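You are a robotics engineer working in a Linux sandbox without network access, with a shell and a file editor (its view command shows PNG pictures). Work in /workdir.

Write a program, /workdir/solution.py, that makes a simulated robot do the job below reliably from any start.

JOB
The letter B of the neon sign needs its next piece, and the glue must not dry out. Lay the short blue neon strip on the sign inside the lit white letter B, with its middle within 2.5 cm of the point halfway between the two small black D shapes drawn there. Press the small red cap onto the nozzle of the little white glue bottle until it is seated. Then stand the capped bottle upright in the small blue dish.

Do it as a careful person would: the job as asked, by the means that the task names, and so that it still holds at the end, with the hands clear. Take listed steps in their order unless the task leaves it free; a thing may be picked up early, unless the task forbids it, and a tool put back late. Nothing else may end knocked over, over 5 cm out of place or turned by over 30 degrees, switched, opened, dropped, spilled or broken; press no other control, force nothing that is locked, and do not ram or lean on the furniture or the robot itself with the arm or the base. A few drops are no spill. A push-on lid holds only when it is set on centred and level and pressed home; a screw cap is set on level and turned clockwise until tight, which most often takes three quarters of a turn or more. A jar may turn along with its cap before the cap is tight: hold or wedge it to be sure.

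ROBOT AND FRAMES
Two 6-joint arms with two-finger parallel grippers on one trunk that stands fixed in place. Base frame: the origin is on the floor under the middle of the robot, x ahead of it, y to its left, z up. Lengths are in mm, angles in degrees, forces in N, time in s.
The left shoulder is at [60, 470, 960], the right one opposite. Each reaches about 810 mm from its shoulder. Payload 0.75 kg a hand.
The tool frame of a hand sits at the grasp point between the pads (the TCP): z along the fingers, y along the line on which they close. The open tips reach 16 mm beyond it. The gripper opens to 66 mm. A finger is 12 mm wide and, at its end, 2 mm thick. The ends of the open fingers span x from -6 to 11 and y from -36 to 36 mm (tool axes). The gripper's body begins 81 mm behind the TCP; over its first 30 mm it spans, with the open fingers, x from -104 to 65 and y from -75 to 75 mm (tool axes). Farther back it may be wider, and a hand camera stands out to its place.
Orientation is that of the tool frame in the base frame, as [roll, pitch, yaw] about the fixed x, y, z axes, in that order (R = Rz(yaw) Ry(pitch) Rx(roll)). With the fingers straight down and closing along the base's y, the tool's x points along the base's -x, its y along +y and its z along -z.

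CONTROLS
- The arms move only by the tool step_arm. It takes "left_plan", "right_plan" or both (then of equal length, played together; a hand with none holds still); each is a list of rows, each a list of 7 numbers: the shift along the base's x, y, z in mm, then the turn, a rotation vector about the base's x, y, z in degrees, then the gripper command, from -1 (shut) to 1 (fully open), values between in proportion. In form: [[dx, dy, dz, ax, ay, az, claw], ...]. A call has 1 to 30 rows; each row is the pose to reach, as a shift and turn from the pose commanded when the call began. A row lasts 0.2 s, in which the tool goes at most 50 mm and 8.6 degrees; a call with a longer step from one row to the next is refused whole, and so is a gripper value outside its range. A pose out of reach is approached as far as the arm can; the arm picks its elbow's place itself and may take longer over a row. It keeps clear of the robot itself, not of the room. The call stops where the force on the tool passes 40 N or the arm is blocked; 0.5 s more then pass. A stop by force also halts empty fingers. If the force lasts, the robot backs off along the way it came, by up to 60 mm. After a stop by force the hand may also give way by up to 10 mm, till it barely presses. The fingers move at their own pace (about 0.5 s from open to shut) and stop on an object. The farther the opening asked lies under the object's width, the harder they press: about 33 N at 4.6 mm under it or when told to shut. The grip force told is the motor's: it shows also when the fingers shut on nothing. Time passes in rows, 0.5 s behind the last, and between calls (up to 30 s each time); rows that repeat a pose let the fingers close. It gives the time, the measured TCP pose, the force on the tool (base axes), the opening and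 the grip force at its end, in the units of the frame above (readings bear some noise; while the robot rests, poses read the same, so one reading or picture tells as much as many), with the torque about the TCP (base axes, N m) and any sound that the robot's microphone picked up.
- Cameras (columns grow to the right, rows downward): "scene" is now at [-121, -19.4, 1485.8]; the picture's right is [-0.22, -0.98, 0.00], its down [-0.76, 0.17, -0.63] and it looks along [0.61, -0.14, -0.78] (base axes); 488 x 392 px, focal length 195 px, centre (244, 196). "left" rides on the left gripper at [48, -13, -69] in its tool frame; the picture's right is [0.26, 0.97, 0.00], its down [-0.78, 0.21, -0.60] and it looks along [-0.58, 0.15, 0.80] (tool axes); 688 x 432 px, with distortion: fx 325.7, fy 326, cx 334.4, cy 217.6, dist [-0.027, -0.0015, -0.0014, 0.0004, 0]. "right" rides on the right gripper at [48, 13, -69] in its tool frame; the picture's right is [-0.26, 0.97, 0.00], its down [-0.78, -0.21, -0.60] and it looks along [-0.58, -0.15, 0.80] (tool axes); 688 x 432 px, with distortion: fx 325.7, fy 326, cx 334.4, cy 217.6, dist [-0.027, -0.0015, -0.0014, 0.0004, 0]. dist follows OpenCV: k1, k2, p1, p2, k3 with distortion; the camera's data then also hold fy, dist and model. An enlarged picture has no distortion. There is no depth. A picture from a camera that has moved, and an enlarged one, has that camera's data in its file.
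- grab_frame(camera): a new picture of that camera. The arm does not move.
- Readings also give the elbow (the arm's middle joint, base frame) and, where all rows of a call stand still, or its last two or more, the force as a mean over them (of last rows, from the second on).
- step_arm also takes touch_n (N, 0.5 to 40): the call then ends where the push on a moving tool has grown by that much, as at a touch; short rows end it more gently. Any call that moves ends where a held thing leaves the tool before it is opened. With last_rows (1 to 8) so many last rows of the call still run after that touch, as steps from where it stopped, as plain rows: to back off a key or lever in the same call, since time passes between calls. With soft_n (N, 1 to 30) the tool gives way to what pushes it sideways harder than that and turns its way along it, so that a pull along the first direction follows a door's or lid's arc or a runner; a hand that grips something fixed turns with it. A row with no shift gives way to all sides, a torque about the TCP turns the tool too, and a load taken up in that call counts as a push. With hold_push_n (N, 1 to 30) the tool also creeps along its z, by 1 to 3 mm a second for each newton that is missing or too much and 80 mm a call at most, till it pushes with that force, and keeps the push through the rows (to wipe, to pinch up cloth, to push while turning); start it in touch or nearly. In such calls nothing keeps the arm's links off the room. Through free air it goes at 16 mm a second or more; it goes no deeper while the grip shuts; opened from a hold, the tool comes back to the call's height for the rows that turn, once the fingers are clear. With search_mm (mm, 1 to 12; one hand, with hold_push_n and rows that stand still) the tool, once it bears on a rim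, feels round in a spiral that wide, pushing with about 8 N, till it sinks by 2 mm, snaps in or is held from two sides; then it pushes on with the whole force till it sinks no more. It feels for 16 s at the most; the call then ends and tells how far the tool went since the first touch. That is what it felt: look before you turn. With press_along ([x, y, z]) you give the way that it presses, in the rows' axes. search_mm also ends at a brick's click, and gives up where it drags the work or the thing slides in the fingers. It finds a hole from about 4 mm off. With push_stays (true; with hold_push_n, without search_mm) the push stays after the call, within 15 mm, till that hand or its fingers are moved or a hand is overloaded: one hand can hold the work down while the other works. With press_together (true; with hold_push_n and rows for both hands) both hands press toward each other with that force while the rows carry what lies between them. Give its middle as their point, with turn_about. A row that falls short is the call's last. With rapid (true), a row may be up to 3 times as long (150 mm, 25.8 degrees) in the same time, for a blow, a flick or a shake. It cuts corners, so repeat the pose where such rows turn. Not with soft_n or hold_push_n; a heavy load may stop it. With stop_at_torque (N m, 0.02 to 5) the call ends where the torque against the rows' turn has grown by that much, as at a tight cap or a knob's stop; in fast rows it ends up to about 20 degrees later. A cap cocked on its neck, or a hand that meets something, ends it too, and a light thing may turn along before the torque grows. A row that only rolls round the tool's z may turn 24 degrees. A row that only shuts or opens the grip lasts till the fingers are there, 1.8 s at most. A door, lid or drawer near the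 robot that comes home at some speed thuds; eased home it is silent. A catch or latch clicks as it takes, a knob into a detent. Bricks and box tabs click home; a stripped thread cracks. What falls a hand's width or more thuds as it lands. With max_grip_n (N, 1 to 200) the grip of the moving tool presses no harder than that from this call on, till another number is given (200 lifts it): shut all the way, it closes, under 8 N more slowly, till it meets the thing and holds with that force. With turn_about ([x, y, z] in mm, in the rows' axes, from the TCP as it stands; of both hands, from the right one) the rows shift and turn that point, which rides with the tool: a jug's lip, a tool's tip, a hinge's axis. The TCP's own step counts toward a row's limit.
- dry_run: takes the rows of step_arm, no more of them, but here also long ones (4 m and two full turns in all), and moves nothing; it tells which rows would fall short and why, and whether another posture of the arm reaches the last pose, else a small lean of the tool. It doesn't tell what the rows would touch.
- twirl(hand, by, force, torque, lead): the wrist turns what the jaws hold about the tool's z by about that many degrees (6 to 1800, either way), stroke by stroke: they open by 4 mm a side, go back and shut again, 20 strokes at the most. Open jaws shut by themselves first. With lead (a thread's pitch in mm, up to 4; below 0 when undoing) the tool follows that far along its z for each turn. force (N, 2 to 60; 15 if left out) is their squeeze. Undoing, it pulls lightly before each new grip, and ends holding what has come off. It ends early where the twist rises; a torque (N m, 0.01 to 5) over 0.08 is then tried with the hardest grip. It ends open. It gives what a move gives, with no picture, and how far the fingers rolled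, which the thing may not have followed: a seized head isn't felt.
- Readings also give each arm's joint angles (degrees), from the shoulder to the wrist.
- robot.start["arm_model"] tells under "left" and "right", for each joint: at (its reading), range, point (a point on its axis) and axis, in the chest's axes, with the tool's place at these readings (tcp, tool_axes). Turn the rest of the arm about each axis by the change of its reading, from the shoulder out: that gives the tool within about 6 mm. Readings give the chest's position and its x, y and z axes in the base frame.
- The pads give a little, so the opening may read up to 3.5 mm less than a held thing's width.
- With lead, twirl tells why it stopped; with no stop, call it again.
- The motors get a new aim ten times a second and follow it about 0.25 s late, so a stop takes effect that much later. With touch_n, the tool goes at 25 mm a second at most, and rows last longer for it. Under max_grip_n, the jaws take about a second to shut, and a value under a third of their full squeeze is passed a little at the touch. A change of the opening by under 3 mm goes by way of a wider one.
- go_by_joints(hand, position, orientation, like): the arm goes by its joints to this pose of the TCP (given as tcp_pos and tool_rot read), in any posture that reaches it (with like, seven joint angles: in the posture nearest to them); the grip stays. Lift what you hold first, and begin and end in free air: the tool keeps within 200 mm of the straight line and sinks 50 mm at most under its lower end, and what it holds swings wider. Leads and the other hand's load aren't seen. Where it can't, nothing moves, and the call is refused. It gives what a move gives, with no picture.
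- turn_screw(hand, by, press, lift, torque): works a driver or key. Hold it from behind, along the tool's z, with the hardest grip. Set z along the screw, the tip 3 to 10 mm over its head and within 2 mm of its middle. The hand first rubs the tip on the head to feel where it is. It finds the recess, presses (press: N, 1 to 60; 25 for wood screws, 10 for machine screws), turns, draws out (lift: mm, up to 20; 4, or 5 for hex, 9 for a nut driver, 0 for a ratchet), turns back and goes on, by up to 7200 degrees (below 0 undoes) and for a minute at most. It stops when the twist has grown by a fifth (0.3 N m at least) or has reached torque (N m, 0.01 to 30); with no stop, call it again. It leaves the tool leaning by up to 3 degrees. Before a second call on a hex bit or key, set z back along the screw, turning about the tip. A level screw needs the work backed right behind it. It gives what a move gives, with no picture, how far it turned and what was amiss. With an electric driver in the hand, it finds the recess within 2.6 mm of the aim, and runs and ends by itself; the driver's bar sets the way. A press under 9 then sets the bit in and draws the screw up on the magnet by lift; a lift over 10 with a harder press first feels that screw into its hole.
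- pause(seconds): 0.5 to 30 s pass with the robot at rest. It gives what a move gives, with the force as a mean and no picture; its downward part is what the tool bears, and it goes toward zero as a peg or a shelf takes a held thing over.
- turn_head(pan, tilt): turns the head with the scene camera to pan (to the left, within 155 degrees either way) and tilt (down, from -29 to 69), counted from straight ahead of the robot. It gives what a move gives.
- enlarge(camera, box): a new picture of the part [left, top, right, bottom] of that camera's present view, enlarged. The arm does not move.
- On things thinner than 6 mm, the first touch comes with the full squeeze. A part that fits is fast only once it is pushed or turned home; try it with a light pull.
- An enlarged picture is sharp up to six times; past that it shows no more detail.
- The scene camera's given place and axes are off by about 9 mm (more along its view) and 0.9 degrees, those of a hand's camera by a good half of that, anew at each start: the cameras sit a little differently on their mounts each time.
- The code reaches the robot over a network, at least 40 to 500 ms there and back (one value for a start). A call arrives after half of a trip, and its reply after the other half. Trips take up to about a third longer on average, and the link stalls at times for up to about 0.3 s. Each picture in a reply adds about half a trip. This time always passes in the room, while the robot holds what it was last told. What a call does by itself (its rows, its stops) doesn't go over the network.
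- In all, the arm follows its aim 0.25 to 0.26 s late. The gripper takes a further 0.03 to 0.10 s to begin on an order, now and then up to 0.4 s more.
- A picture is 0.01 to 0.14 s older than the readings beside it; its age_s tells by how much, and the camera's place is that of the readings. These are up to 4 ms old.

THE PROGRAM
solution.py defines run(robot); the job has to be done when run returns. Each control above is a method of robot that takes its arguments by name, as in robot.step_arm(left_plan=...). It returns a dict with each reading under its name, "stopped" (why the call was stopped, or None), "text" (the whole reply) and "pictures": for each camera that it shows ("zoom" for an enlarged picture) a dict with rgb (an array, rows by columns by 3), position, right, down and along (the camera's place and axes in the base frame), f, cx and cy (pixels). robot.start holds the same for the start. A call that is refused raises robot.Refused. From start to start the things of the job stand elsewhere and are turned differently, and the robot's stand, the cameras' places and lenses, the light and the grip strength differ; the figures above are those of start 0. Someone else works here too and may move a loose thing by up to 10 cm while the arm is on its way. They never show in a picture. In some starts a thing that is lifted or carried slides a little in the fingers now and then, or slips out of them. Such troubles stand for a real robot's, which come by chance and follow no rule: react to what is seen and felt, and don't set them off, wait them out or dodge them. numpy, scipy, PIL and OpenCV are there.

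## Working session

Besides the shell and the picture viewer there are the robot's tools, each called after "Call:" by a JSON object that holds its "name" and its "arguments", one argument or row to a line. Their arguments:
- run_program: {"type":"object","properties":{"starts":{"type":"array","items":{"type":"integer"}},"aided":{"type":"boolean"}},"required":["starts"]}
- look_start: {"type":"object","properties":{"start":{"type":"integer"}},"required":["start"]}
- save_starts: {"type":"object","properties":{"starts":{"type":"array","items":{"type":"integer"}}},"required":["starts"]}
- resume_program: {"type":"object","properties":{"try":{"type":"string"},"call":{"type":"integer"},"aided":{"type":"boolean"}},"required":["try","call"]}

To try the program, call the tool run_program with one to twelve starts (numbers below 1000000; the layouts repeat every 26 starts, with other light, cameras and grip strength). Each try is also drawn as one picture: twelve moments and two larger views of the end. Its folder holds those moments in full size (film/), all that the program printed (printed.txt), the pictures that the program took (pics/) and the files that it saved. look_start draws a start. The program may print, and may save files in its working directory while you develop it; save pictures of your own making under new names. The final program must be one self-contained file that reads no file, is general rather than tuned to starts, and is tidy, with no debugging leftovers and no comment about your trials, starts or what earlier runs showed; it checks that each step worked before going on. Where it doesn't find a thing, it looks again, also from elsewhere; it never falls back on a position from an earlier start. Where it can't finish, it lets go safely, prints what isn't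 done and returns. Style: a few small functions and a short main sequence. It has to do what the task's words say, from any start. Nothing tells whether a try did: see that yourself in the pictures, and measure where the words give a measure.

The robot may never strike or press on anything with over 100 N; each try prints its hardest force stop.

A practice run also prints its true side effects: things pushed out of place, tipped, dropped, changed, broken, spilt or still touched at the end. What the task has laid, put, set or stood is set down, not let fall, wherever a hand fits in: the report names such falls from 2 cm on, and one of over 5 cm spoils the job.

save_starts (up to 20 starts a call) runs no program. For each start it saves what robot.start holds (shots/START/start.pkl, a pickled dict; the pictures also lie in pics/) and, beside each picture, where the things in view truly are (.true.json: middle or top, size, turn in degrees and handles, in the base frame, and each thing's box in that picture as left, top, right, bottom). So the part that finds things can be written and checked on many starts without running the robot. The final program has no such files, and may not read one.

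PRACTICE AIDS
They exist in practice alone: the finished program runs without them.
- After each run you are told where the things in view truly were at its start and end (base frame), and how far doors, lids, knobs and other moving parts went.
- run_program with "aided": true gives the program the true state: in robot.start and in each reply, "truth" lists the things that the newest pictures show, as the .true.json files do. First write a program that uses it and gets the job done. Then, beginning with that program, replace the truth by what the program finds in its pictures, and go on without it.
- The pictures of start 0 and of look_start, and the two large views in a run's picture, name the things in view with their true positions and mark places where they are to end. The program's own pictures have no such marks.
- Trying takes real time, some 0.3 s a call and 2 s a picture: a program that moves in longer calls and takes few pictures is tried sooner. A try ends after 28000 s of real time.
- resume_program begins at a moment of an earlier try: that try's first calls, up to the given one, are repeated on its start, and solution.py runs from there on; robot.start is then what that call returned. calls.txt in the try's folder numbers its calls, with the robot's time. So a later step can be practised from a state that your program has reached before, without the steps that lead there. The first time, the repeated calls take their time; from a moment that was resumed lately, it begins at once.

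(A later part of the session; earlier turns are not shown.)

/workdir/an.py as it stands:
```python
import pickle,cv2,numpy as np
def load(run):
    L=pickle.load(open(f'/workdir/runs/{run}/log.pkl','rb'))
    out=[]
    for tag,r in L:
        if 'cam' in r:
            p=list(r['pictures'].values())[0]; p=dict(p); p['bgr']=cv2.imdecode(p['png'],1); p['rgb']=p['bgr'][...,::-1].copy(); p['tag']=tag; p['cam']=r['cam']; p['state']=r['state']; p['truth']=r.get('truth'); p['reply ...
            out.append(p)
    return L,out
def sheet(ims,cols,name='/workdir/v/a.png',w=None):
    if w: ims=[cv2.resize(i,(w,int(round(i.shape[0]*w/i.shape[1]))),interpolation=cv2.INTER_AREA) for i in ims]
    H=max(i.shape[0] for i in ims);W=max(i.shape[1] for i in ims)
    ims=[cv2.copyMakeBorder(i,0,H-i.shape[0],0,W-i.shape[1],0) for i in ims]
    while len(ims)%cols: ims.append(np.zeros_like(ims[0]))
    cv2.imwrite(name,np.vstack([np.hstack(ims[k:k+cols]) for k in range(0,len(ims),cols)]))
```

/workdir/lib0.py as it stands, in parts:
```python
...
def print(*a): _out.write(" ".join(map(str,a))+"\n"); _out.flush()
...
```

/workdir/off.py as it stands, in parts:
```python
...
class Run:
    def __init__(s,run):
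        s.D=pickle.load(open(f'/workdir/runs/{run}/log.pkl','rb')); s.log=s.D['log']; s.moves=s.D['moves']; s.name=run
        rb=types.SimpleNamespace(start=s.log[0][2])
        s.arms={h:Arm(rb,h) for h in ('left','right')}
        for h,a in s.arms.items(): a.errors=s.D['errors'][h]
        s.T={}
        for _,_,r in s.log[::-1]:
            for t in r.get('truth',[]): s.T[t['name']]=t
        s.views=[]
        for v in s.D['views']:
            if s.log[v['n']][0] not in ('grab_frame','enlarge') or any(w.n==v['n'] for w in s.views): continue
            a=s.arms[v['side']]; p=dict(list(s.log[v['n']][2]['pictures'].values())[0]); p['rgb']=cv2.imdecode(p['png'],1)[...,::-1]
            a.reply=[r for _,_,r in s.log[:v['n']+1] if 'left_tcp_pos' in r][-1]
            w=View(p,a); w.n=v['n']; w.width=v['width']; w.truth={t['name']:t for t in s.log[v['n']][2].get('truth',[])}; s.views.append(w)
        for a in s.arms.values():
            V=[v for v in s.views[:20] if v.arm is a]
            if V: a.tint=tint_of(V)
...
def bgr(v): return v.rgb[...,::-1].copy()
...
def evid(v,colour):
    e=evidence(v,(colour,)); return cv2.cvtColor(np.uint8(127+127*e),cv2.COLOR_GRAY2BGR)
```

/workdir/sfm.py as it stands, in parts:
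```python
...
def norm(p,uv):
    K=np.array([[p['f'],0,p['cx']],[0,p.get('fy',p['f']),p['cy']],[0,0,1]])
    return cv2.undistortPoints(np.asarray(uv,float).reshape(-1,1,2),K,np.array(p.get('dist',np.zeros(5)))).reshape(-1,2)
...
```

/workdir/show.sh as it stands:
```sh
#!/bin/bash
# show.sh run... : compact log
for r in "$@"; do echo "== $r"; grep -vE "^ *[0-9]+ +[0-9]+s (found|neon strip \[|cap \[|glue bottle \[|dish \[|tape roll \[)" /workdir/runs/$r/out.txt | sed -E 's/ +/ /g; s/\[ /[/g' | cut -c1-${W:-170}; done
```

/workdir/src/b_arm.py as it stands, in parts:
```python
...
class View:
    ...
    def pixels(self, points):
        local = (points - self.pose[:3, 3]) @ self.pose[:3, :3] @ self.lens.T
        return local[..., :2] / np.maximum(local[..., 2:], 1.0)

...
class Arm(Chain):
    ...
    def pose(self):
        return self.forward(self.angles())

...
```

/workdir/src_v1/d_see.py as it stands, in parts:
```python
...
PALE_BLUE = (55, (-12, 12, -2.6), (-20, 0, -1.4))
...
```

Call:
{"name": "run_program", "arguments": {
  "starts": [6,7,8,9,10,11],
  "aided": true
}}

```text
start 6: the program ran to its end; ended at 313 s after 159 calls; force stops 0; side effects: none; picture: runs/015_start6/film.png
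truly, at the start (base frame, mm): blue neon piece middle [578.0, -20.0, 860.0], turned 0.0 degrees; neon sign middle [578.0, -426.0, 857.0], turned -90.0 degrees; glue bottle middle [430.0, 49.0, 890.0], turned 129.0 degrees; dish for end caps top [406.0, 130.0, 854.0], turned -4.0 degrees; glue cap middle [380.0, -60.0, 866.0], turned -90.0 degrees; silicone end cap middle [350.0, -393.0, 857.0], turned -120.0 degrees; nearly used up roll of clear tape middle [572.0, 78.0, 873.0], turned -90.0 degrees; short jack lead middle [579.0, 166.0, 852.0]; iron cord middle [617.0, 140.0, 888.0]; tube of solder wire middle [500.0, 370.0, 857.0], turned -4.0 degrees; yellow and black pliers middle [622.0, -171.0, 859.0], turned -67.0 degrees; power jack with screw terminals middle [612.0, 171.0, 856.0], turned 160.0 degrees; moving handle of the yellow and black pliers middle [637.0, -158.0, 859.0], turned to -0.0 degrees (shut 0.0, open 32.0)
truly, at the end (base frame, mm): blue neon piece middle [520.0, -107.0, 860.0], turned 14.0 degrees; neon sign middle [578.0, -426.0, 857.0], turned -90.0 degrees; glue bottle middle [407.0, 129.0, 894.0], turned 137.0 degrees; dish for end caps top [406.0, 130.0, 854.0], turned -4.0 degrees; silicone end cap middle [350.0, -393.0, 857.0], turned -120.0 degrees; glue cap middle [407.0, 129.0, 921.0], turned -67.0 degrees; grinding wheel middle [373.0, 545.0, 915.0], turned to 0.0 degrees (shut 0.0, open 360.0); neon flex end middle [360.0, -526.0, 865.0]; tube of solder wire middle [500.0, 370.0, 857.0], turned -4.0 degrees; longer bendable neon piece middle [534.0, -382.0, 860.0], turned -96.0 degrees; segment middle [533.0, -394.0, 860.0], turned to -0.0 degrees (shut -60.0, open 60.0); segment middle [532.0, -404.0, 860.0], turned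 to 0.0 degrees (shut -60.0, open 60.0); segment middle [531.0, -415.0, 860.0], turned to 0.0 degrees (shut -60.0, open 60.0); short jack lead middle [579.0, 166.0, 852.0]
truly, parts that move: moving handle of the yellow and black pliers turns from 0 (shut) to 32 (open) degrees: -0 at the start, -0 to -0 on the way, 0 at the end; grinding wheel turns from 0 (shut) to 360 (open) degrees: 0 at the start, 0 to 0 on the way, 0 at the end; moving handle of the orange side pliers turns from 0 (shut) to 32 (open) degrees: 0 at the start, 0 to 0 on the way, 0 at the end; soldering station switch turns from -12 (shut) to 12 (open) degrees: 12 at the start, 12 to 12 on the way, 12 at the end; segment turns from -60 (shut) to 60 (open) degrees: 0 at the start, 0 to 0 on the way, -0 at the end; temperature dial turns from 0 (shut) to 270 (open) degrees: 180 at the start, 180 to 180 on the way, 180 at the end; segment turns from -60 (shut) to 60 (open) degrees: 0 at the start, 0 to 0 on the way, -0 at the end; segment turns from -60 (shut) to 60 (open) degrees: 0 at the start, 0 to 0 on the way, 0 at the end

start 7: the program ran to its end; ended at 322 s after 155 calls; force stops 0; side effects: none; picture: runs/015_start7/film.png
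truly, at the start (base frame, mm): blue neon piece middle [578.0, -120.0, 860.0], turned 0.0 degrees; neon sign middle [578.0, -526.0, 857.0], turned -90.0 degrees; glue bottle middle [377.0, 31.0, 890.0], turned 123.0 degrees; dish for end caps top [398.0, 171.0, 854.0], turned -100.0 degrees; glue cap middle [380.0, -160.0, 866.0], turned -90.0 degrees; tube of solder wire middle [500.0, 270.0, 857.0], turned -4.0 degrees; nearly used up roll of clear tape middle [572.0, -22.0, 873.0], turned -90.0 degrees; short jack lead middle [579.0, 66.0, 852.0]; iron cord middle [617.0, 40.0, 888.0]; grinding wheel middle [373.0, 445.0, 915.0], turned to 0.0 degrees (shut 0.0, open 360.0); power jack with screw terminals middle [612.0, 71.0, 856.0], turned 160.0 degrees; silicone end cap middle [350.0, -493.0, 857.0], turned -120.0 degrees; cap of the black marker middle [538.0, 407.0, 986.0], turned -152.0 degrees; yellow and black pliers middle [622.0, -271.0, 859.0], turned -67.0 degrees; cap of the white paint marker middle [547.0, 426.0, 1006.0], turned -155.0 degrees; orange side pliers middle [655.0, 122.0, 855.0], turned 11.0 degrees
truly, at the end (base frame, mm): blue neon piece middle [516.0, -208.0, 860.0], turned 14.0 degrees; neon sign middle [578.0, -526.0, 857.0], turned -90.0 degrees; glue bottle middle [397.0, 171.0, 894.0], turned 136.0 degrees; dish for end caps top [398.0, 171.0, 854.0], turned -100.0 degrees; grinding wheel middle [373.0, 445.0, 915.0], turned to 0.0 degrees (shut 0.0, open 360.0); glue cap middle [397.0, 171.0, 921.0], turned -61.0 degrees; silicone end cap middle [350.0, -493.0, 857.0], turned -120.0 degrees; cap of the black marker middle [538.0, 407.0, 986.0], turned -152.0 degrees; cap of the white paint marker middle [547.0, 426.0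, 1006.0], turned -155.0 degrees; tube of solder wire middle [500.0, 270.0, 857.0], turned -4.0 degrees; cap of the green capped pen middle [588.0, 423.0, 1000.0], turned -169.0 degrees; white pen cup top [568.0, 388.0, 854.0], turned -90.0 degrees; neon flex end middle [361.0, -626.0, 865.0]; longer bendable neon piece middle [534.0, -482.0, 860.0], turned -96.0 degrees
truly, parts that move: grinding wheel turns from 0 (shut) to 360 (open) degrees: 0 at the start, 0 to 0 on the way, 0 at the end; moving handle of the yellow and black pliers turns from 0 (shut) to 32 (open) degrees: -0 at the start, -0 to -0 on the way, -0 at the end; moving handle of the orange side pliers turns from 0 (shut) to 32 (open) degrees: 0 at the start, 0 to 0 on the way, 0 at the end; temperature dial turns from 0 (shut) to 270 (open) degrees: 180 at the start, 180 to 180 on the way, 180 at the end; soldering station switch turns from -12 (shut) to 12 (open) degrees: 12 at the start, 12 to 12 on the way, 12 at the end; segment turns from -60 (shut) to 60 (open) degrees: 0 at the start, 0 to 0 on the way, 0 at the end; moving handle of the black side pliers turns from 0 (shut) to 32 (open) degrees: 0 at the start, 0 to 0 on the way, 0 at the end; moving handle of the long nose pliers turns from 0 (shut) to 32 (open) degrees: 0 at the start, 0 to 0 on the way, 0 at the end

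start 8: the program ran to its end; ended at 329 s after 162 calls; force stops 0; side effects: none; picture: runs/015_start8/film.png
truly, at the start (base frame, mm): blue neon piece middle [628.0, 80.0, 860.0], turned 0.0 degrees; neon sign middle [628.0, -326.0, 857.0], turned -90.0 degrees; glue bottle middle [433.0, 175.0, 890.0], turned 67.0 degrees; dish for end caps top [445.0, 341.0, 854.0], turned 115.0 degrees; glue cap middle [430.0, 40.0, 866.0], turned -90.0 degrees; tube of solder wire middle [550.0, 470.0, 857.0], turned -4.0 degrees; nearly used up roll of clear tape middle [622.0, 178.0, 873.0], turned -90.0 degrees; yellow and black pliers middle [672.0, -71.0, 859.0], turned -67.0 degrees; short jack lead middle [629.0, 266.0, 852.0]; grinding wheel middle [423.0, 645.0, 915.0], turned to 0.0 degrees (shut 0.0, open 360.0); longer bendable neon piece middle [584.0, -282.0, 860.0], turned -96.0 degrees; iron cord middle [667.0, 240.0, 888.0]
truly, at the end (base frame, mm): blue neon piece middle [563.0, -9.0, 860.0], turned -22.0 degrees; neon sign middle [628.0, -326.0, 857.0], turned -90.0 degrees; glue bottle middle [446.0, 340.0, 894.0], turned 89.0 degrees; dish for end caps top [446.0, 341.0, 854.0], turned 115.0 degrees; glue cap middle [446.0, 340.0, 923.0], turned -46.0 degrees; silicone end cap middle [400.0, -293.0, 857.0], turned -120.0 degrees; neon flex end middle [410.0, -426.0, 865.0]; segment middle [581.0, -315.0, 860.0], turned to 0.0 degrees (shut -60.0, open 60.0); segment middle [582.0, -304.0, 860.0], turned to 0.0 degrees (shut -60.0, open 60.0); segment middle [583.0, -294.0, 860.0], turned to -0.0 degrees (shut -60.0, open 60.0); longer bendable neon piece middle [584.0, -282.0, 860.0], turned -96.0 degrees; grinding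 wheel middle [423.0, 645.0, 915.0], turned to 0.0 degrees (shut 0.0, open 360.0)
truly, parts that move: grinding wheel turns from 0 (shut) to 360 (open) degrees: 0 at the start, 0 to 0 on the way, 0 at the end; segment turns from -60 (shut) to 60 (open) degrees: 0 at the start, 0 to 0 on the way, 0 at the end; segment turns from -60 (shut) to 60 (open) degrees: 0 at the start, 0 to 0 on the way, 0 at the end; segment turns from -60 (shut) to 60 (open) degrees: 0 at the start, 0 to 0 on the way, -0 at the end; moving handle of the orange side pliers turns from 0 (shut) to 32 (open) degrees: 0 at the start, 0 to 0 on the way, 0 at the end; moving handle of the yellow and black pliers turns from 0 (shut) to 32 (open) degrees: -0 at the start, -0 to -0 on the way, 0 at the end; soldering station switch turns from -12 (shut) to 12 (open) degrees: 12 at the start, 12 to 12 on the way, 12 at the end; temperature dial turns from 0 (shut) to 270 (open) degrees: 180 at the start, 180 to 180 on the way, 180 at the end

start 9: the program ran to its end; ended at 352 s after 178 calls; force stops 1, the hardest at 40 N; side effects: none; picture: runs/015_start9/film.png
truly, at the start (base frame, mm): blue neon piece middle [578.0, -70.0, 860.0], turned 0.0 degrees; neon sign middle [578.0, -476.0, 857.0], turned -90.0 degrees; glue bottle middle [385.0, 44.0, 890.0], turned -95.0 degrees; dish for end caps top [405.0, 157.0, 854.0], turned 82.0 degrees; glue cap middle [380.0, -110.0, 866.0], turned -90.0 degrees; silicone end cap middle [350.0, -443.0, 857.0], turned -120.0 degrees; nearly used up roll of clear tape middle [572.0, 28.0, 873.0], turned -90.0 degrees; yellow and black pliers middle [622.0, -221.0, 859.0], turned -67.0 degrees; short jack lead middle [579.0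, 116.0, 852.0]; tube of solder wire middle [500.0, 320.0, 857.0], turned -4.0 degrees; moving handle of the yellow and black pliers middle [637.0, -208.0, 859.0], turned to -0.0 degrees (shut 0.0, open 32.0); iron cord middle [617.0, 90.0, 888.0]; power jack with screw terminals middle [612.0, 121.0, 856.0], turned 160.0 degrees; longer bendable neon piece middle [534.0, -432.0, 860.0], turned -96.0 degrees; black side pliers middle [672.0, -293.0, 859.0], turned -93.0 degrees; orange side pliers middle [655.0, 172.0, 855.0], turned 11.0 degrees
truly, at the end (base frame, mm): blue neon piece middle [513.0, -159.0, 860.0], turned 19.0 degrees; neon sign middle [578.0, -476.0, 857.0], turned -90.0 degrees; glue bottle middle [407.0, 155.0, 894.0], turned -84.0 degrees; dish for end caps top [406.0, 156.0, 854.0], turned 82.0 degrees; grinding wheel middle [373.0, 495.0, 915.0], turned to 0.0 degrees (shut 0.0, open 360.0); glue cap middle [407.0, 155.0, 921.0], turned -71.0 degrees; silicone end cap middle [350.0, -443.0, 857.0], turned -120.0 degrees; cap of the black marker middle [538.0, 457.0, 986.0], turned -152.0 degrees; tube of solder wire middle [500.0, 320.0, 857.0], turned -4.0 degrees; neon flex end middle [361.0, -576.0, 865.0]; longer bendable neon piece middle [534.0, -432.0, 860.0], turned -96.0 degrees; white pen cup top [568.0, 438.0, 854.0], turned -90.0 degrees; segment middle [533.0, -444.0, 860.0], turned to 0.0 degrees (shut -60.0, open 60.0); segment middle [532.0, -454.0, 860.0], turned to -0.0 degrees (shut -60.0, open 60.0); segment middle [531.0, -464.0, 860.0], turned to -0.0 degrees (shut -60.0, open 60.0); green capped pen middle [591.0, 462.0, 932.0], turned -169.0 degrees
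truly, parts that move: moving handle of the yellow and black pliers turns from 0 (shut) to 32 (open) degrees: -0 at the start, -0 to -0 on the way, -0 at the end; grinding wheel turns from 0 (shut) to 360 (open) degrees: 0 at the start, 0 to 0 on the way, 0 at the end; moving handle of the orange side pliers turns from 0 (shut) to 32 (open) degrees: 0 at the start, 0 to 0 on the way, 0 at the end; soldering station switch turns from -12 (shut) to 12 (open) degrees: 12 at the start, 12 to 12 on the way, 12 at the end; temperature dial turns from 0 (shut) to 270 (open) degrees: 180 at the start, 180 to 180 on the way, 180 at the end; segment turns from -60 (shut) to 60 (open) degrees: 0 at the start, 0 to 0 on the way, 0 at the end; segment turns from -60 (shut) to 60 (open) degrees: 0 at the start, 0 to 0 on the way, -0 at the end; segment turns from -60 (shut) to 60 (open) degrees: 0 at the start, 0 to 0 on the way, -0 at the end

start 10: the program ran to its end; ended at 310 s after 157 calls; force stops 0; side effects: none; picture: runs/015_start10/film.png
truly, at the start (base frame, mm): blue neon piece middle [578.0, 30.0, 860.0], turned 0.0 degrees; neon sign middle [578.0, -376.0, 857.0], turned -90.0 degrees; glue bottle middle [423.0, 101.0, 890.0], turned 58.0 degrees; dish for end caps top [425.0, 188.0, 854.0], turned -177.0 degrees; glue cap middle [380.0, -10.0, 866.0], turned -90.0 degrees; nearly used up roll of clear tape middle [572.0, 128.0, 873.0], turned -90.0 degrees; silicone end cap middle [350.0, -343.0, 857.0], turned -120.0 degrees; short jack lead middle [579.0, 216.0, 852.0]; iron cord middle [617.0, 190.0, 888.0]; tube of solder wire middle [500.0, 420.0, 857.0], turned -4.0 degrees; power jack with screw terminals middle [612.0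, 221.0, 856.0], turned 160.0 degrees; yellow and black pliers middle [622.0, -121.0, 859.0], turned -67.0 degrees; moving handle of the yellow and black pliers middle [637.0, -108.0, 859.0], turned to -0.0 degrees (shut 0.0, open 32.0); orange side pliers middle [655.0, 272.0, 855.0], turned 11.0 degrees; moving handle of the orange side pliers middle [643.0, 292.0, 855.0], turned to 0.0 degrees (shut 0.0, open 32.0)
truly, at the end (base frame, mm): blue neon piece middle [512.0, -59.0, 860.0], turned -41.0 degrees; neon sign middle [578.0, -376.0, 857.0], turned -90.0 degrees; glue bottle middle [427.0, 187.0, 894.0], turned 68.0 degrees; dish for end caps top [425.0, 188.0, 854.0], turned -177.0 degrees; silicone end cap middle [350.0, -343.0, 857.0], turned -120.0 degrees; glue cap middle [427.0, 187.0, 921.0], turned -76.0 degrees; neon flex end middle [360.0, -476.0, 865.0]; grinding wheel middle [373.0, 595.0, 915.0], turned to 0.0 degrees (shut 0.0, open 360.0); tube of solder wire middle [500.0, 420.0, 857.0], turned -4.0 degrees; segment middle [533.0, -344.0, 860.0], turned to 0.0 degrees (shut -60.0, open 60.0); longer bendable neon piece middle [534.0, -332.0, 860.0], turned -96.0 degrees; segment middle [532.0, -355.0, 860.0], turned to -0.0 degrees (shut -60.0, open 60.0); segment middle [531.0, -365.0, 860.0], turned to -0.0 degrees (shut -60.0, open 60.0); short jack lead middle [579.0, 216.0, 852.0]
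truly, parts that move: moving handle of the yellow and black pliers turns from 0 (shut) to 32 (open) degrees: -0 at the start, -0 to -0 on the way, 0 at the end; moving handle of the orange side pliers turns from 0 (shut) to 32 (open) degrees: 0 at the start, 0 to 0 on the way, 0 at the end; grinding wheel turns from 0 (shut) to 360 (open) degrees: 0 at the start, 0 to 0 on the way, 0 at the end; segment turns from -60 (shut) to 60 (open) degrees: 0 at the start, 0 to 0 on the way, 0 at the end; soldering station switch turns from -12 (shut) to 12 (open) degrees: 12 at the start, 12 to 12 on the way, 12 at the end; temperature dial turns from 0 (shut) to 270 (open) degrees: 180 at the start, 180 to 180 on the way, 180 at the end; segment turns from -60 (shut) to 60 (open) degrees: 0 at the start, 0 to 0 on the way, 0 at the end; segment turns from -60 (shut) to 60 (open) degrees: 0 at the start, 0 to 0 on the way, 0 at the end

start 11: the program ran to its end; ended at 735 s after 374 calls; force stops 0; side effects: none; picture: runs/015_start11/film.png
truly, at the start (base frame, mm): blue neon piece middle [578.0, 80.0, 860.0], turned 0.0 degrees; neon sign middle [578.0, -326.0, 857.0], turned -90.0 degrees; glue bottle middle [420.0, 130.0, 890.0], turned -90.0 degrees; dish for end caps top [424.0, 220.0, 854.0], turned 8.0 degrees; glue cap middle [380.0, 40.0, 866.0], turned -90.0 degrees; nearly used up roll of clear tape middle [572.0, 178.0, 873.0], turned -90.0 degrees; silicone end cap middle [350.0, -293.0, 857.0], turned -120.0 degrees; yellow bottle top middle [576.0, 198.0, 855.0], turned -90.0 degrees; short jack lead middle [579.0, 266.0, 852.0]; iron cord middle [617.0, 240.0, 888.0]; power jack with screw terminals middle [612.0, 271.0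, 856.0], turned 160.0 degrees; yellow and black pliers middle [622.0, -71.0, 859.0], turned -67.0 degrees; longer bendable neon piece middle [534.0, -282.0, 860.0], turned -96.0 degrees; tube of solder wire middle [500.0, 470.0, 857.0], turned -4.0 degrees; moving handle of the yellow and black pliers middle [637.0, -58.0, 859.0], turned to -0.0 degrees (shut 0.0, open 32.0); orange side pliers middle [655.0, 322.0, 855.0], turned 11.0 degrees
truly, at the end (base frame, mm): blue neon piece middle [578.0, 80.0, 860.0], turned 0.0 degrees; neon sign middle [578.0, -326.0, 857.0], turned -90.0 degrees; glue bottle middle [424.0, 219.0, 894.0], turned -73.0 degrees; dish for end caps top [424.0, 220.0, 854.0], turned 8.0 degrees; silicone end cap middle [350.0, -293.0, 857.0], turned -120.0 degrees; glue cap middle [425.0, 219.0, 922.0], turned -54.0 degrees; neon flex end middle [360.0, -426.0, 865.0]; segment middle [531.0, -315.0, 860.0], turned to 0.0 degrees (shut -60.0, open 60.0); segment middle [532.0, -304.0, 860.0], turned to 0.0 degrees (shut -60.0, open 60.0); segment middle [533.0, -294.0, 860.0], turned to 0.0 degrees (shut -60.0, open 60.0); longer bendable neon piece middle [534.0, -282.0, 860.0], turned -96.0 degrees; grinding wheel middle [373.0, 645.0, 915.0], turned to 0.0 degrees (shut 0.0, open 360.0); short jack lead middle [579.0, 266.0, 852.0]; nearly used up roll of clear tape middle [572.0, 178.0, 873.0], turned -90.0 degrees; iron cord middle [617.0, 240.0, 888.0]; power jack with screw terminals middle [612.0, 271.0, 856.0], turned 160.0 degrees
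truly, parts that move: moving handle of the yellow and black pliers turns from 0 (shut) to 32 (open) degrees: -0 at the start, -0 to -0 on the way, -0 at the end; grinding wheel turns from 0 (shut) to 360 (open) degrees: 0 at the start, 0 to 0 on the way, 0 at the end; moving handle of the orange side pliers turns from 0 (shut) to 32 (open) degrees: 0 at the start, 0 to 0 on the way, 0 at the end; segment turns from -60 (shut) to 60 (open) degrees: 0 at the start, 0 to 0 on the way, 0 at the end; segment turns from -60 (shut) to 60 (open) degrees: 0 at the start, 0 to 0 on the way, 0 at the end; soldering station switch turns from -12 (shut) to 12 (open) degrees: 12 at the start, 12 to 12 on the way, 12 at the end; temperature dial turns from 0 (shut) to 270 (open) degrees: 180 at the start, 180 to 180 on the way, 180 at the end; moving handle of the black side pliers turns from 0 (shut) to 32 (open) degrees: 0 at the start, 0 to 0 on the way, 0 at the end
Not done: lay strip: the neon strip cannot be found
```

```bash
cd /workdir; grep -HE "RESULT|SETBACK|TROUBLE|STOPPED|FORCE|thud" runs/015_start*/out.txt | sed -E 's/runs.015_//; s/.out.txt//; s/ +/ /g' | cut -c1-150; ./show.sh 015_start8 | grep -E "cap|press|SOUND|nozzle" | tail -14;  ./show.sh 015_start9 | grep -B3 -A8 STOPPED; grep "neon strip" runs/015_start11/out.txt | cut -c1-150 | head -20
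```

```text
start10:RESULT strip [-1. -6. 3.] tilt 0 cap [ 0. 0. 27.] bottle [ 2. -1. 40.]
start11:169 341s TROUBLE the neon strip cannot be found
start11: FORCE 204 [9.7, -8.8, 31.8]
start11:373 730s TROUBLE the neon strip cannot be found
start11:RESULT strip [65. 83. 3.] tilt 0 cap [ 1. 0. 28.] bottle [ 0. -1. 40.]
start6: FORCE 80 [23.5, -24.1, 3.5]
start6:RESULT strip [ 7. -4. 3.] tilt 0 cap [ 0. 0. 27.] bottle [ 1. -1. 40.]
start7:RESULT strip [ 3. -5. 3.] tilt 0 cap [ 0. 0. 27.] bottle [-1. 0. 40.]
start8: FORCE 106 [4.5, -3.8, 34.2]
start8:RESULT strip [ 0. -6. 3.] tilt 0 cap [ 0. 0. 29.] bottle [ 0. -1. 40.]
start9: STOPPED 87 stopped in row 1 (right hand): the force on the tool passed its limit at 40 N (the readings are from after the stop); the commanded
start9: 88 184s SETBACK the fingers missed the cap
start9:RESULT strip [ 0. -6. 3.] tilt 0 cap [ 0. 0. 27.] bottle [ 1. -1. 40.]
 81 175s move cap left cost 0.14 pitch 12.0 12.0 slack 63.73 138.75 [49. 42. 64. 1. 62. -3.] [38. 21. 90. 0. 57. -2.]
 84 180s confirm cap shift [0. 0.14 -0.29] 0.86 0.87 vs true [5.1 -1.6 -1.3] tilt 0/0
 92 194s in hand cap [0.75 -0. -7.17 0. -14.03 -0. ] [0.51] [0.7] vs true [4. -2.3 -3.8] tilt 11/0 vs true [-0.8 1.7 2.5] tilt 11/14
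 98 203s on nozzle [0.93 -0.54 9.22 -0.58 -0.06 -0.06]
 99 205s press [0.58 -1.19 5.45 0.03 -0.86 -0.22] [3.2, -1.9, 15.0] 
100 206s press [-0.42 -0.98 3.14 -0.13 -0.58 -0.1 ] [-0.2, -0.5, 12.6] 
101 208s press [-0.81 -0.46 2.9 -0.09 -0.09 0.12] [-9.0, 7.0, 11.3] 
102 209s press [-0.8 -0.26 2.79 -0.03 -0.01 0.12] [-3.7, 1.8, 17.0] 
103 210s press [-0.7 -0.05 2.78 -0.03 0.13 0.02] [-3.6, 1.2, 19.6] 
104 211s press [-0.8 0.05 2.67 0.03 0.2 0.03] [-1.8, 1.2, 24.3] 
105 212s press [-0.6 -0.06 2.58 0.04 0.06 0.02] [-2.5, 1.8, 28.1] 
114 228s measure cap left [438.79 171.85 901.13] shift [0.83 -1.77 -0.59 0. 0. 5.84] [0.9 0.84] vs true [5.8 -1.2 -1.6] tilt 4/0
114 228s cap miss [0.1 -1.71 2. ] 
RESULT strip [0. -6. 3.] tilt 0 cap [0. 0. 29.] bottle [0. -1. 40.]
 78 168s move cap right cost 0.55 pitch 24.0 24.0 slack 196.81 62.11 [49. 19. 106. -5. 31. 10.] [58. 38. 64. -1. 55. 2.]
 81 173s confirm cap shift [0.03 -0.02 -0.07] 0.87 0.87 vs true [2.3 -2.1 -1.4] tilt 0/0
 86 181s down [0.74 0.17 2.19 0.6 -0.4 0.38]
 STOPPED 87 stopped in row 1 (right hand): the force on the tool passed its limit at 40 N (the readings are from after the stop); the commanded pose is now the measured o
 87 182s gripped [0.06 1.48 2.59 0.73 -0.28 0.36] 29.8 0.1
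 88 184s SETBACK the fingers missed the cap
 88 184s move cap right cost 0.55 pitch 24.0 24.0 slack 196.83 62.11 [49. 19. 106. -5. 31. 10.] [58. 38. 64. -1. 55. 2.]
 88 184s move cap right cost 0.55 pitch 24.0 24.0 slack 196.83 62.11 [49. 19. 106. -5. 31. 10.] [58. 38. 64. -1. 55. 2.]
 93 194s measure glue bottle right [388.61 41.61 849.57] shift [0.04 0.07 -0.12 0. 0. -0.18] [0.55 0.64] vs true [3.6 -2.4 -0.4] tilt 0/0
 98 205s measure cap right [382.51 -112.02 848.3 ] shift [0.18 0.08 0.03 0. 0. 3.38] [0.87 0.9 ] vs true [2.5 -2. -1.4] tilt 0/0
 98 205s move cap right cost 0.54 pitch 24.0 24.0 slack 196.97 62.06 [48. 19. 106. -2. 30. 3.] [58. 38. 64. -1. 55. 2.]
101 211s confirm cap shift [-0.01 0.1 -0.17] 0.87 0.88 vs true [2.5 -1.9 -1.6] tilt 0/0
 43   80s neon strip [456.34 225.13] [434.96 225.08 858.68] 1.0 0.12 6
 43   80s neon strip [456.34 225.13] [443.95 223.92 857.81] 1.0 0.14 6
 43   80s found [('neon strip', None), ('cap', array([374.22,  41.38, 853.7 ])), ('glue bottle', array([413.79, 131.89, 854.38])), ('dish', array([418
169  341s TROUBLE the neon strip cannot be found
373  730s TROUBLE the neon strip cannot be found
```

```bash
cd /workdir && cat > capt.py <<'E'
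from off import *
import re
for run in sys.argv[1:]:
    D=pickle.load(open(f'/workdir/runs/{run}/log.pkl','rb')); txt=open(f'runs/{run}/out.txt').read()
    m=list(re.finditer(r'(\d+) +\d+s confirm cap.*\n(?:.*\n)*? *(\d+) +\d+s gripped (\[[^\]]*\]) (\S+) (\S+)',txt))
    if not m: continue
    m=m[-1]; n=int(m.group(2)); e=int(re.findall(r'(\d+) +\d+s (?:press|on nozzle)',txt)[-1])
    side=re.findall(r'move cap (\w+)',txt)[-1]; pitch=re.findall(r'move cap.*pitch (\S+)',txt)[-1]
    row=[]
    for k in range(n-1,e+4):
        name,kw,r=D['log'][k]; t={x['name']:x for x in r.get('truth',[])}
        if 'glue cap' in t: row.append(f"{t['glue cap'].get('tilt')}"+(f"/{t['glue bottle'].get('tilt')}" if t.get('glue bottle',{}).get('tilt') else '')+('*' if 'snap' in str(r.get('heard')) else '')+('e' if name=='enlarge' else ''))
    print(run,side,'p',pitch,re.sub(r' +',' ',m.group(3)),m.group(4),m.group(5),'|',' '.join(row))
E
python3 capt.py 013_start0 014_start{0,1,2,3,4} 015_start{6,7,8,9,10,11}; ./show.sh 015_start11 | grep -E "cap|press|SOUND|nozzle" | tail -13
cat > t.py <<'E'
from off import *
r=Run('015_start11'); c=np.array(r.T['blue neon piece']['centre']); print([a.tint for a in r.arms.values()],[a.errors for a in r.arms.values()])
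ims=[]
for v in sorted(r.views[:20],key=lambda v:np.linalg.norm(v.pose[:3,3]-c))[:8]:
    u=v.pixels(c).astype(int); x0=np.clip(u[0]-80,0,688-160); y0=np.clip(u[1]-60,0,432-120)
    ims.append(np.vstack([cv2.resize(im[y0:y0+120,x0:x0+160],(240,180)) for im in (bgr(v),evid(v,PALE_BLUE))]))
r=Run('015_start8'); V={v.n:v for v in r.views}
ims+= [cv2.resize(bgr(V[n])[:,200:488],(240,360)) for n in (91,92,112,114)]
r=Run('015_start11'); 
ims+= [cv2.resize(bgr(v)[:,200:488],(240,360)) for v in r.views if 188<v.n<216][:4]
sheet(ims,8)
E
python3 t.py
```

```text
013_start0 left p 24.0 [ 5.51 2.17 0.68 -0.59 -0.31 0.22] 18.4 20.0 | 0 3 3 3 3e 3e 3 3 3 3 3 3 3/2 3/1 3/1* 2/1 0 0
014_start0 left p 24.0 [ 3.02 2.23 1.39 -0.12 -0.41 -0.25] 18.4 19.6 | 0 2 1 1 1e 1e 1 1 1 0 1 1 1/1 1 1/4* 1/1 0 0
014_start1 left p 6.0 [-4.35 -3.17 1.49 -0.35 -0.02 -0.19] 18.4 17.5 | 0 1 1 2 2e 2e 1 1 1 1 1 1 1/2 1/1* 1/1 0 0
014_start2 left p 24.0 [ 1.61 -0.55 2. -0.36 -0.07 -0.22] 18.5 24.6 | 0 1 1 1 1e 2 2e 1 1e 1 1e 1e 1 1 1 1 1 1 1/1 1 2/1 2/1* 1 0 0
014_start3 left p 6.0 [-0.27 0.22 1.76 -0.56 0.1 0.24] 19.0 20.2 | 0 2 2 2 2e 2e 2 2 2 2 2 1 2/1 3/1 3* 2/1 0 0
014_start4 right p 18.0 [ 2.13 0.56 1.55 0.48 -0.45 0.15] 19.7 20.4 | 0 3 3 7 7e 7e 36 35 35 35 36/2 31/3 13/4 9/5* 8/5 0 0
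015_start6 left p 24.0 [-0.15 -0.72 0.91 -0.22 -0.26 -0.16] 19.1 24.4 | 0 1 1 1 1e 1e 1 1 1 1 1 1 3/1 4 2* 2 0 0
015_start7 right p 21.0 [-0.79 2.03 1.32 0.18 -0.28 0.43] 19.6 19.1 | 0 0 0 1 1e 1e 4 4 4 4 4 4 5 4/3* 2/1 0 0
015_start8 left p 12.0 [ 2.99 2.07 1.71 -0.11 -0.02 -0.04] 20.3 18.2 | 0 11 11 11 11e 11e 19 19 19 19/3 16/2 7/2 6/1 6/1 5 5 5 5 5 5 5 4
015_start9 right p 24.0 [ 0.17 2.27 2.47 1.06 -0.67 -0.07] 19.5 20.9 | 0 2 2 2 2e 2e 2 3 2 2 2 2/2 1/1 3 3/2 2/2* 1/1 0 0
015_start10 left p 15.0 [ 1.93 0.82 1.32 -0.07 -0.5 0.26] 19.4 20.2 | 0 2 2 2 2e 2e 2 2 2 2 2 2 2 4 2* 1 0 0
015_start11 left p 3.0 [ 6.58 5.59 1.04 -0.06 -0.36 0.33] 18.5 20.5 | 0 4 4 4 4e 4e 3 4 4 4 4 4 5/1 5 5 4 4 4 4 4 4 3*
190 385s in hand cap [-1.44 -0. -3.91 0. -6.36 -0. ] [0.67] [0.8] vs true [-7.7 2.8 1.9] tilt 4/0 vs true [-8.1 3.3 5.8] tilt 4/6
196 394s on nozzle [1.21 0.38 5.5 0.17 -0.17 0.09]
197 396s press [0.49 -1.14 3.52 -0.26 -0.32 0.25] [15.1, -11.8, 16.5] 
198 397s press [-0.19 0.14 0.13 -0.12 -0.15 -0.17] [5.6, -3.8, 8.5] 
199 398s press [-0.62 0.55 -0.01 -0.26 0.13 -0.06] [-8.1, 7.7, 6.3] 
200 400s press [-0.6 0.65 -0.58 -0.13 0.13 0.04] [-0.2, 1.7, 12.0] 
201 401s press [-0.58 0.55 -0.74 0.09 0.34 0.06] [-7.3, 9.0, 14.1] 
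202 402s press [-0.47 0.44 -0.92 0.15 0.26 0.16] [1.8, 0.6, 20.0] 
203 404s press [-0.35 0.64 -1. 0.23 0.06 -0.05] [-0.5, 2.1, 23.5] 
 SOUND 206 heard snap
212 419s measure cap left [412.54 131.81 906.12] shift [-0.67 -0.87 1.14 0. 0. 3.45] [0.88 0.88] vs true [-7.5 2.8 4.4] tilt 3/0
212 419s cap miss [-0.92 -0.4 0.04] snap
RESULT strip [65. 83. 3.] tilt 0 cap [1. 0. 28.] bottle [0. -1. 40.]
[array([1.03, 1.01, 0.96], dtype=float32), array([1.05, 1.01, 0.94], dtype=float32)] [array([ 0.71, -0.96,  0.44, -2.72,  1.78, -3.42, -4.34,  5.75,  5.85,  0.1 , -0.1 ,  0.1 ]), array([ 0.06, -0.72, -0.29,  0.58,  1.78,  2.52,  0.16, -6.43,  8.52, -0.21,  0.09,  0.08])]
```

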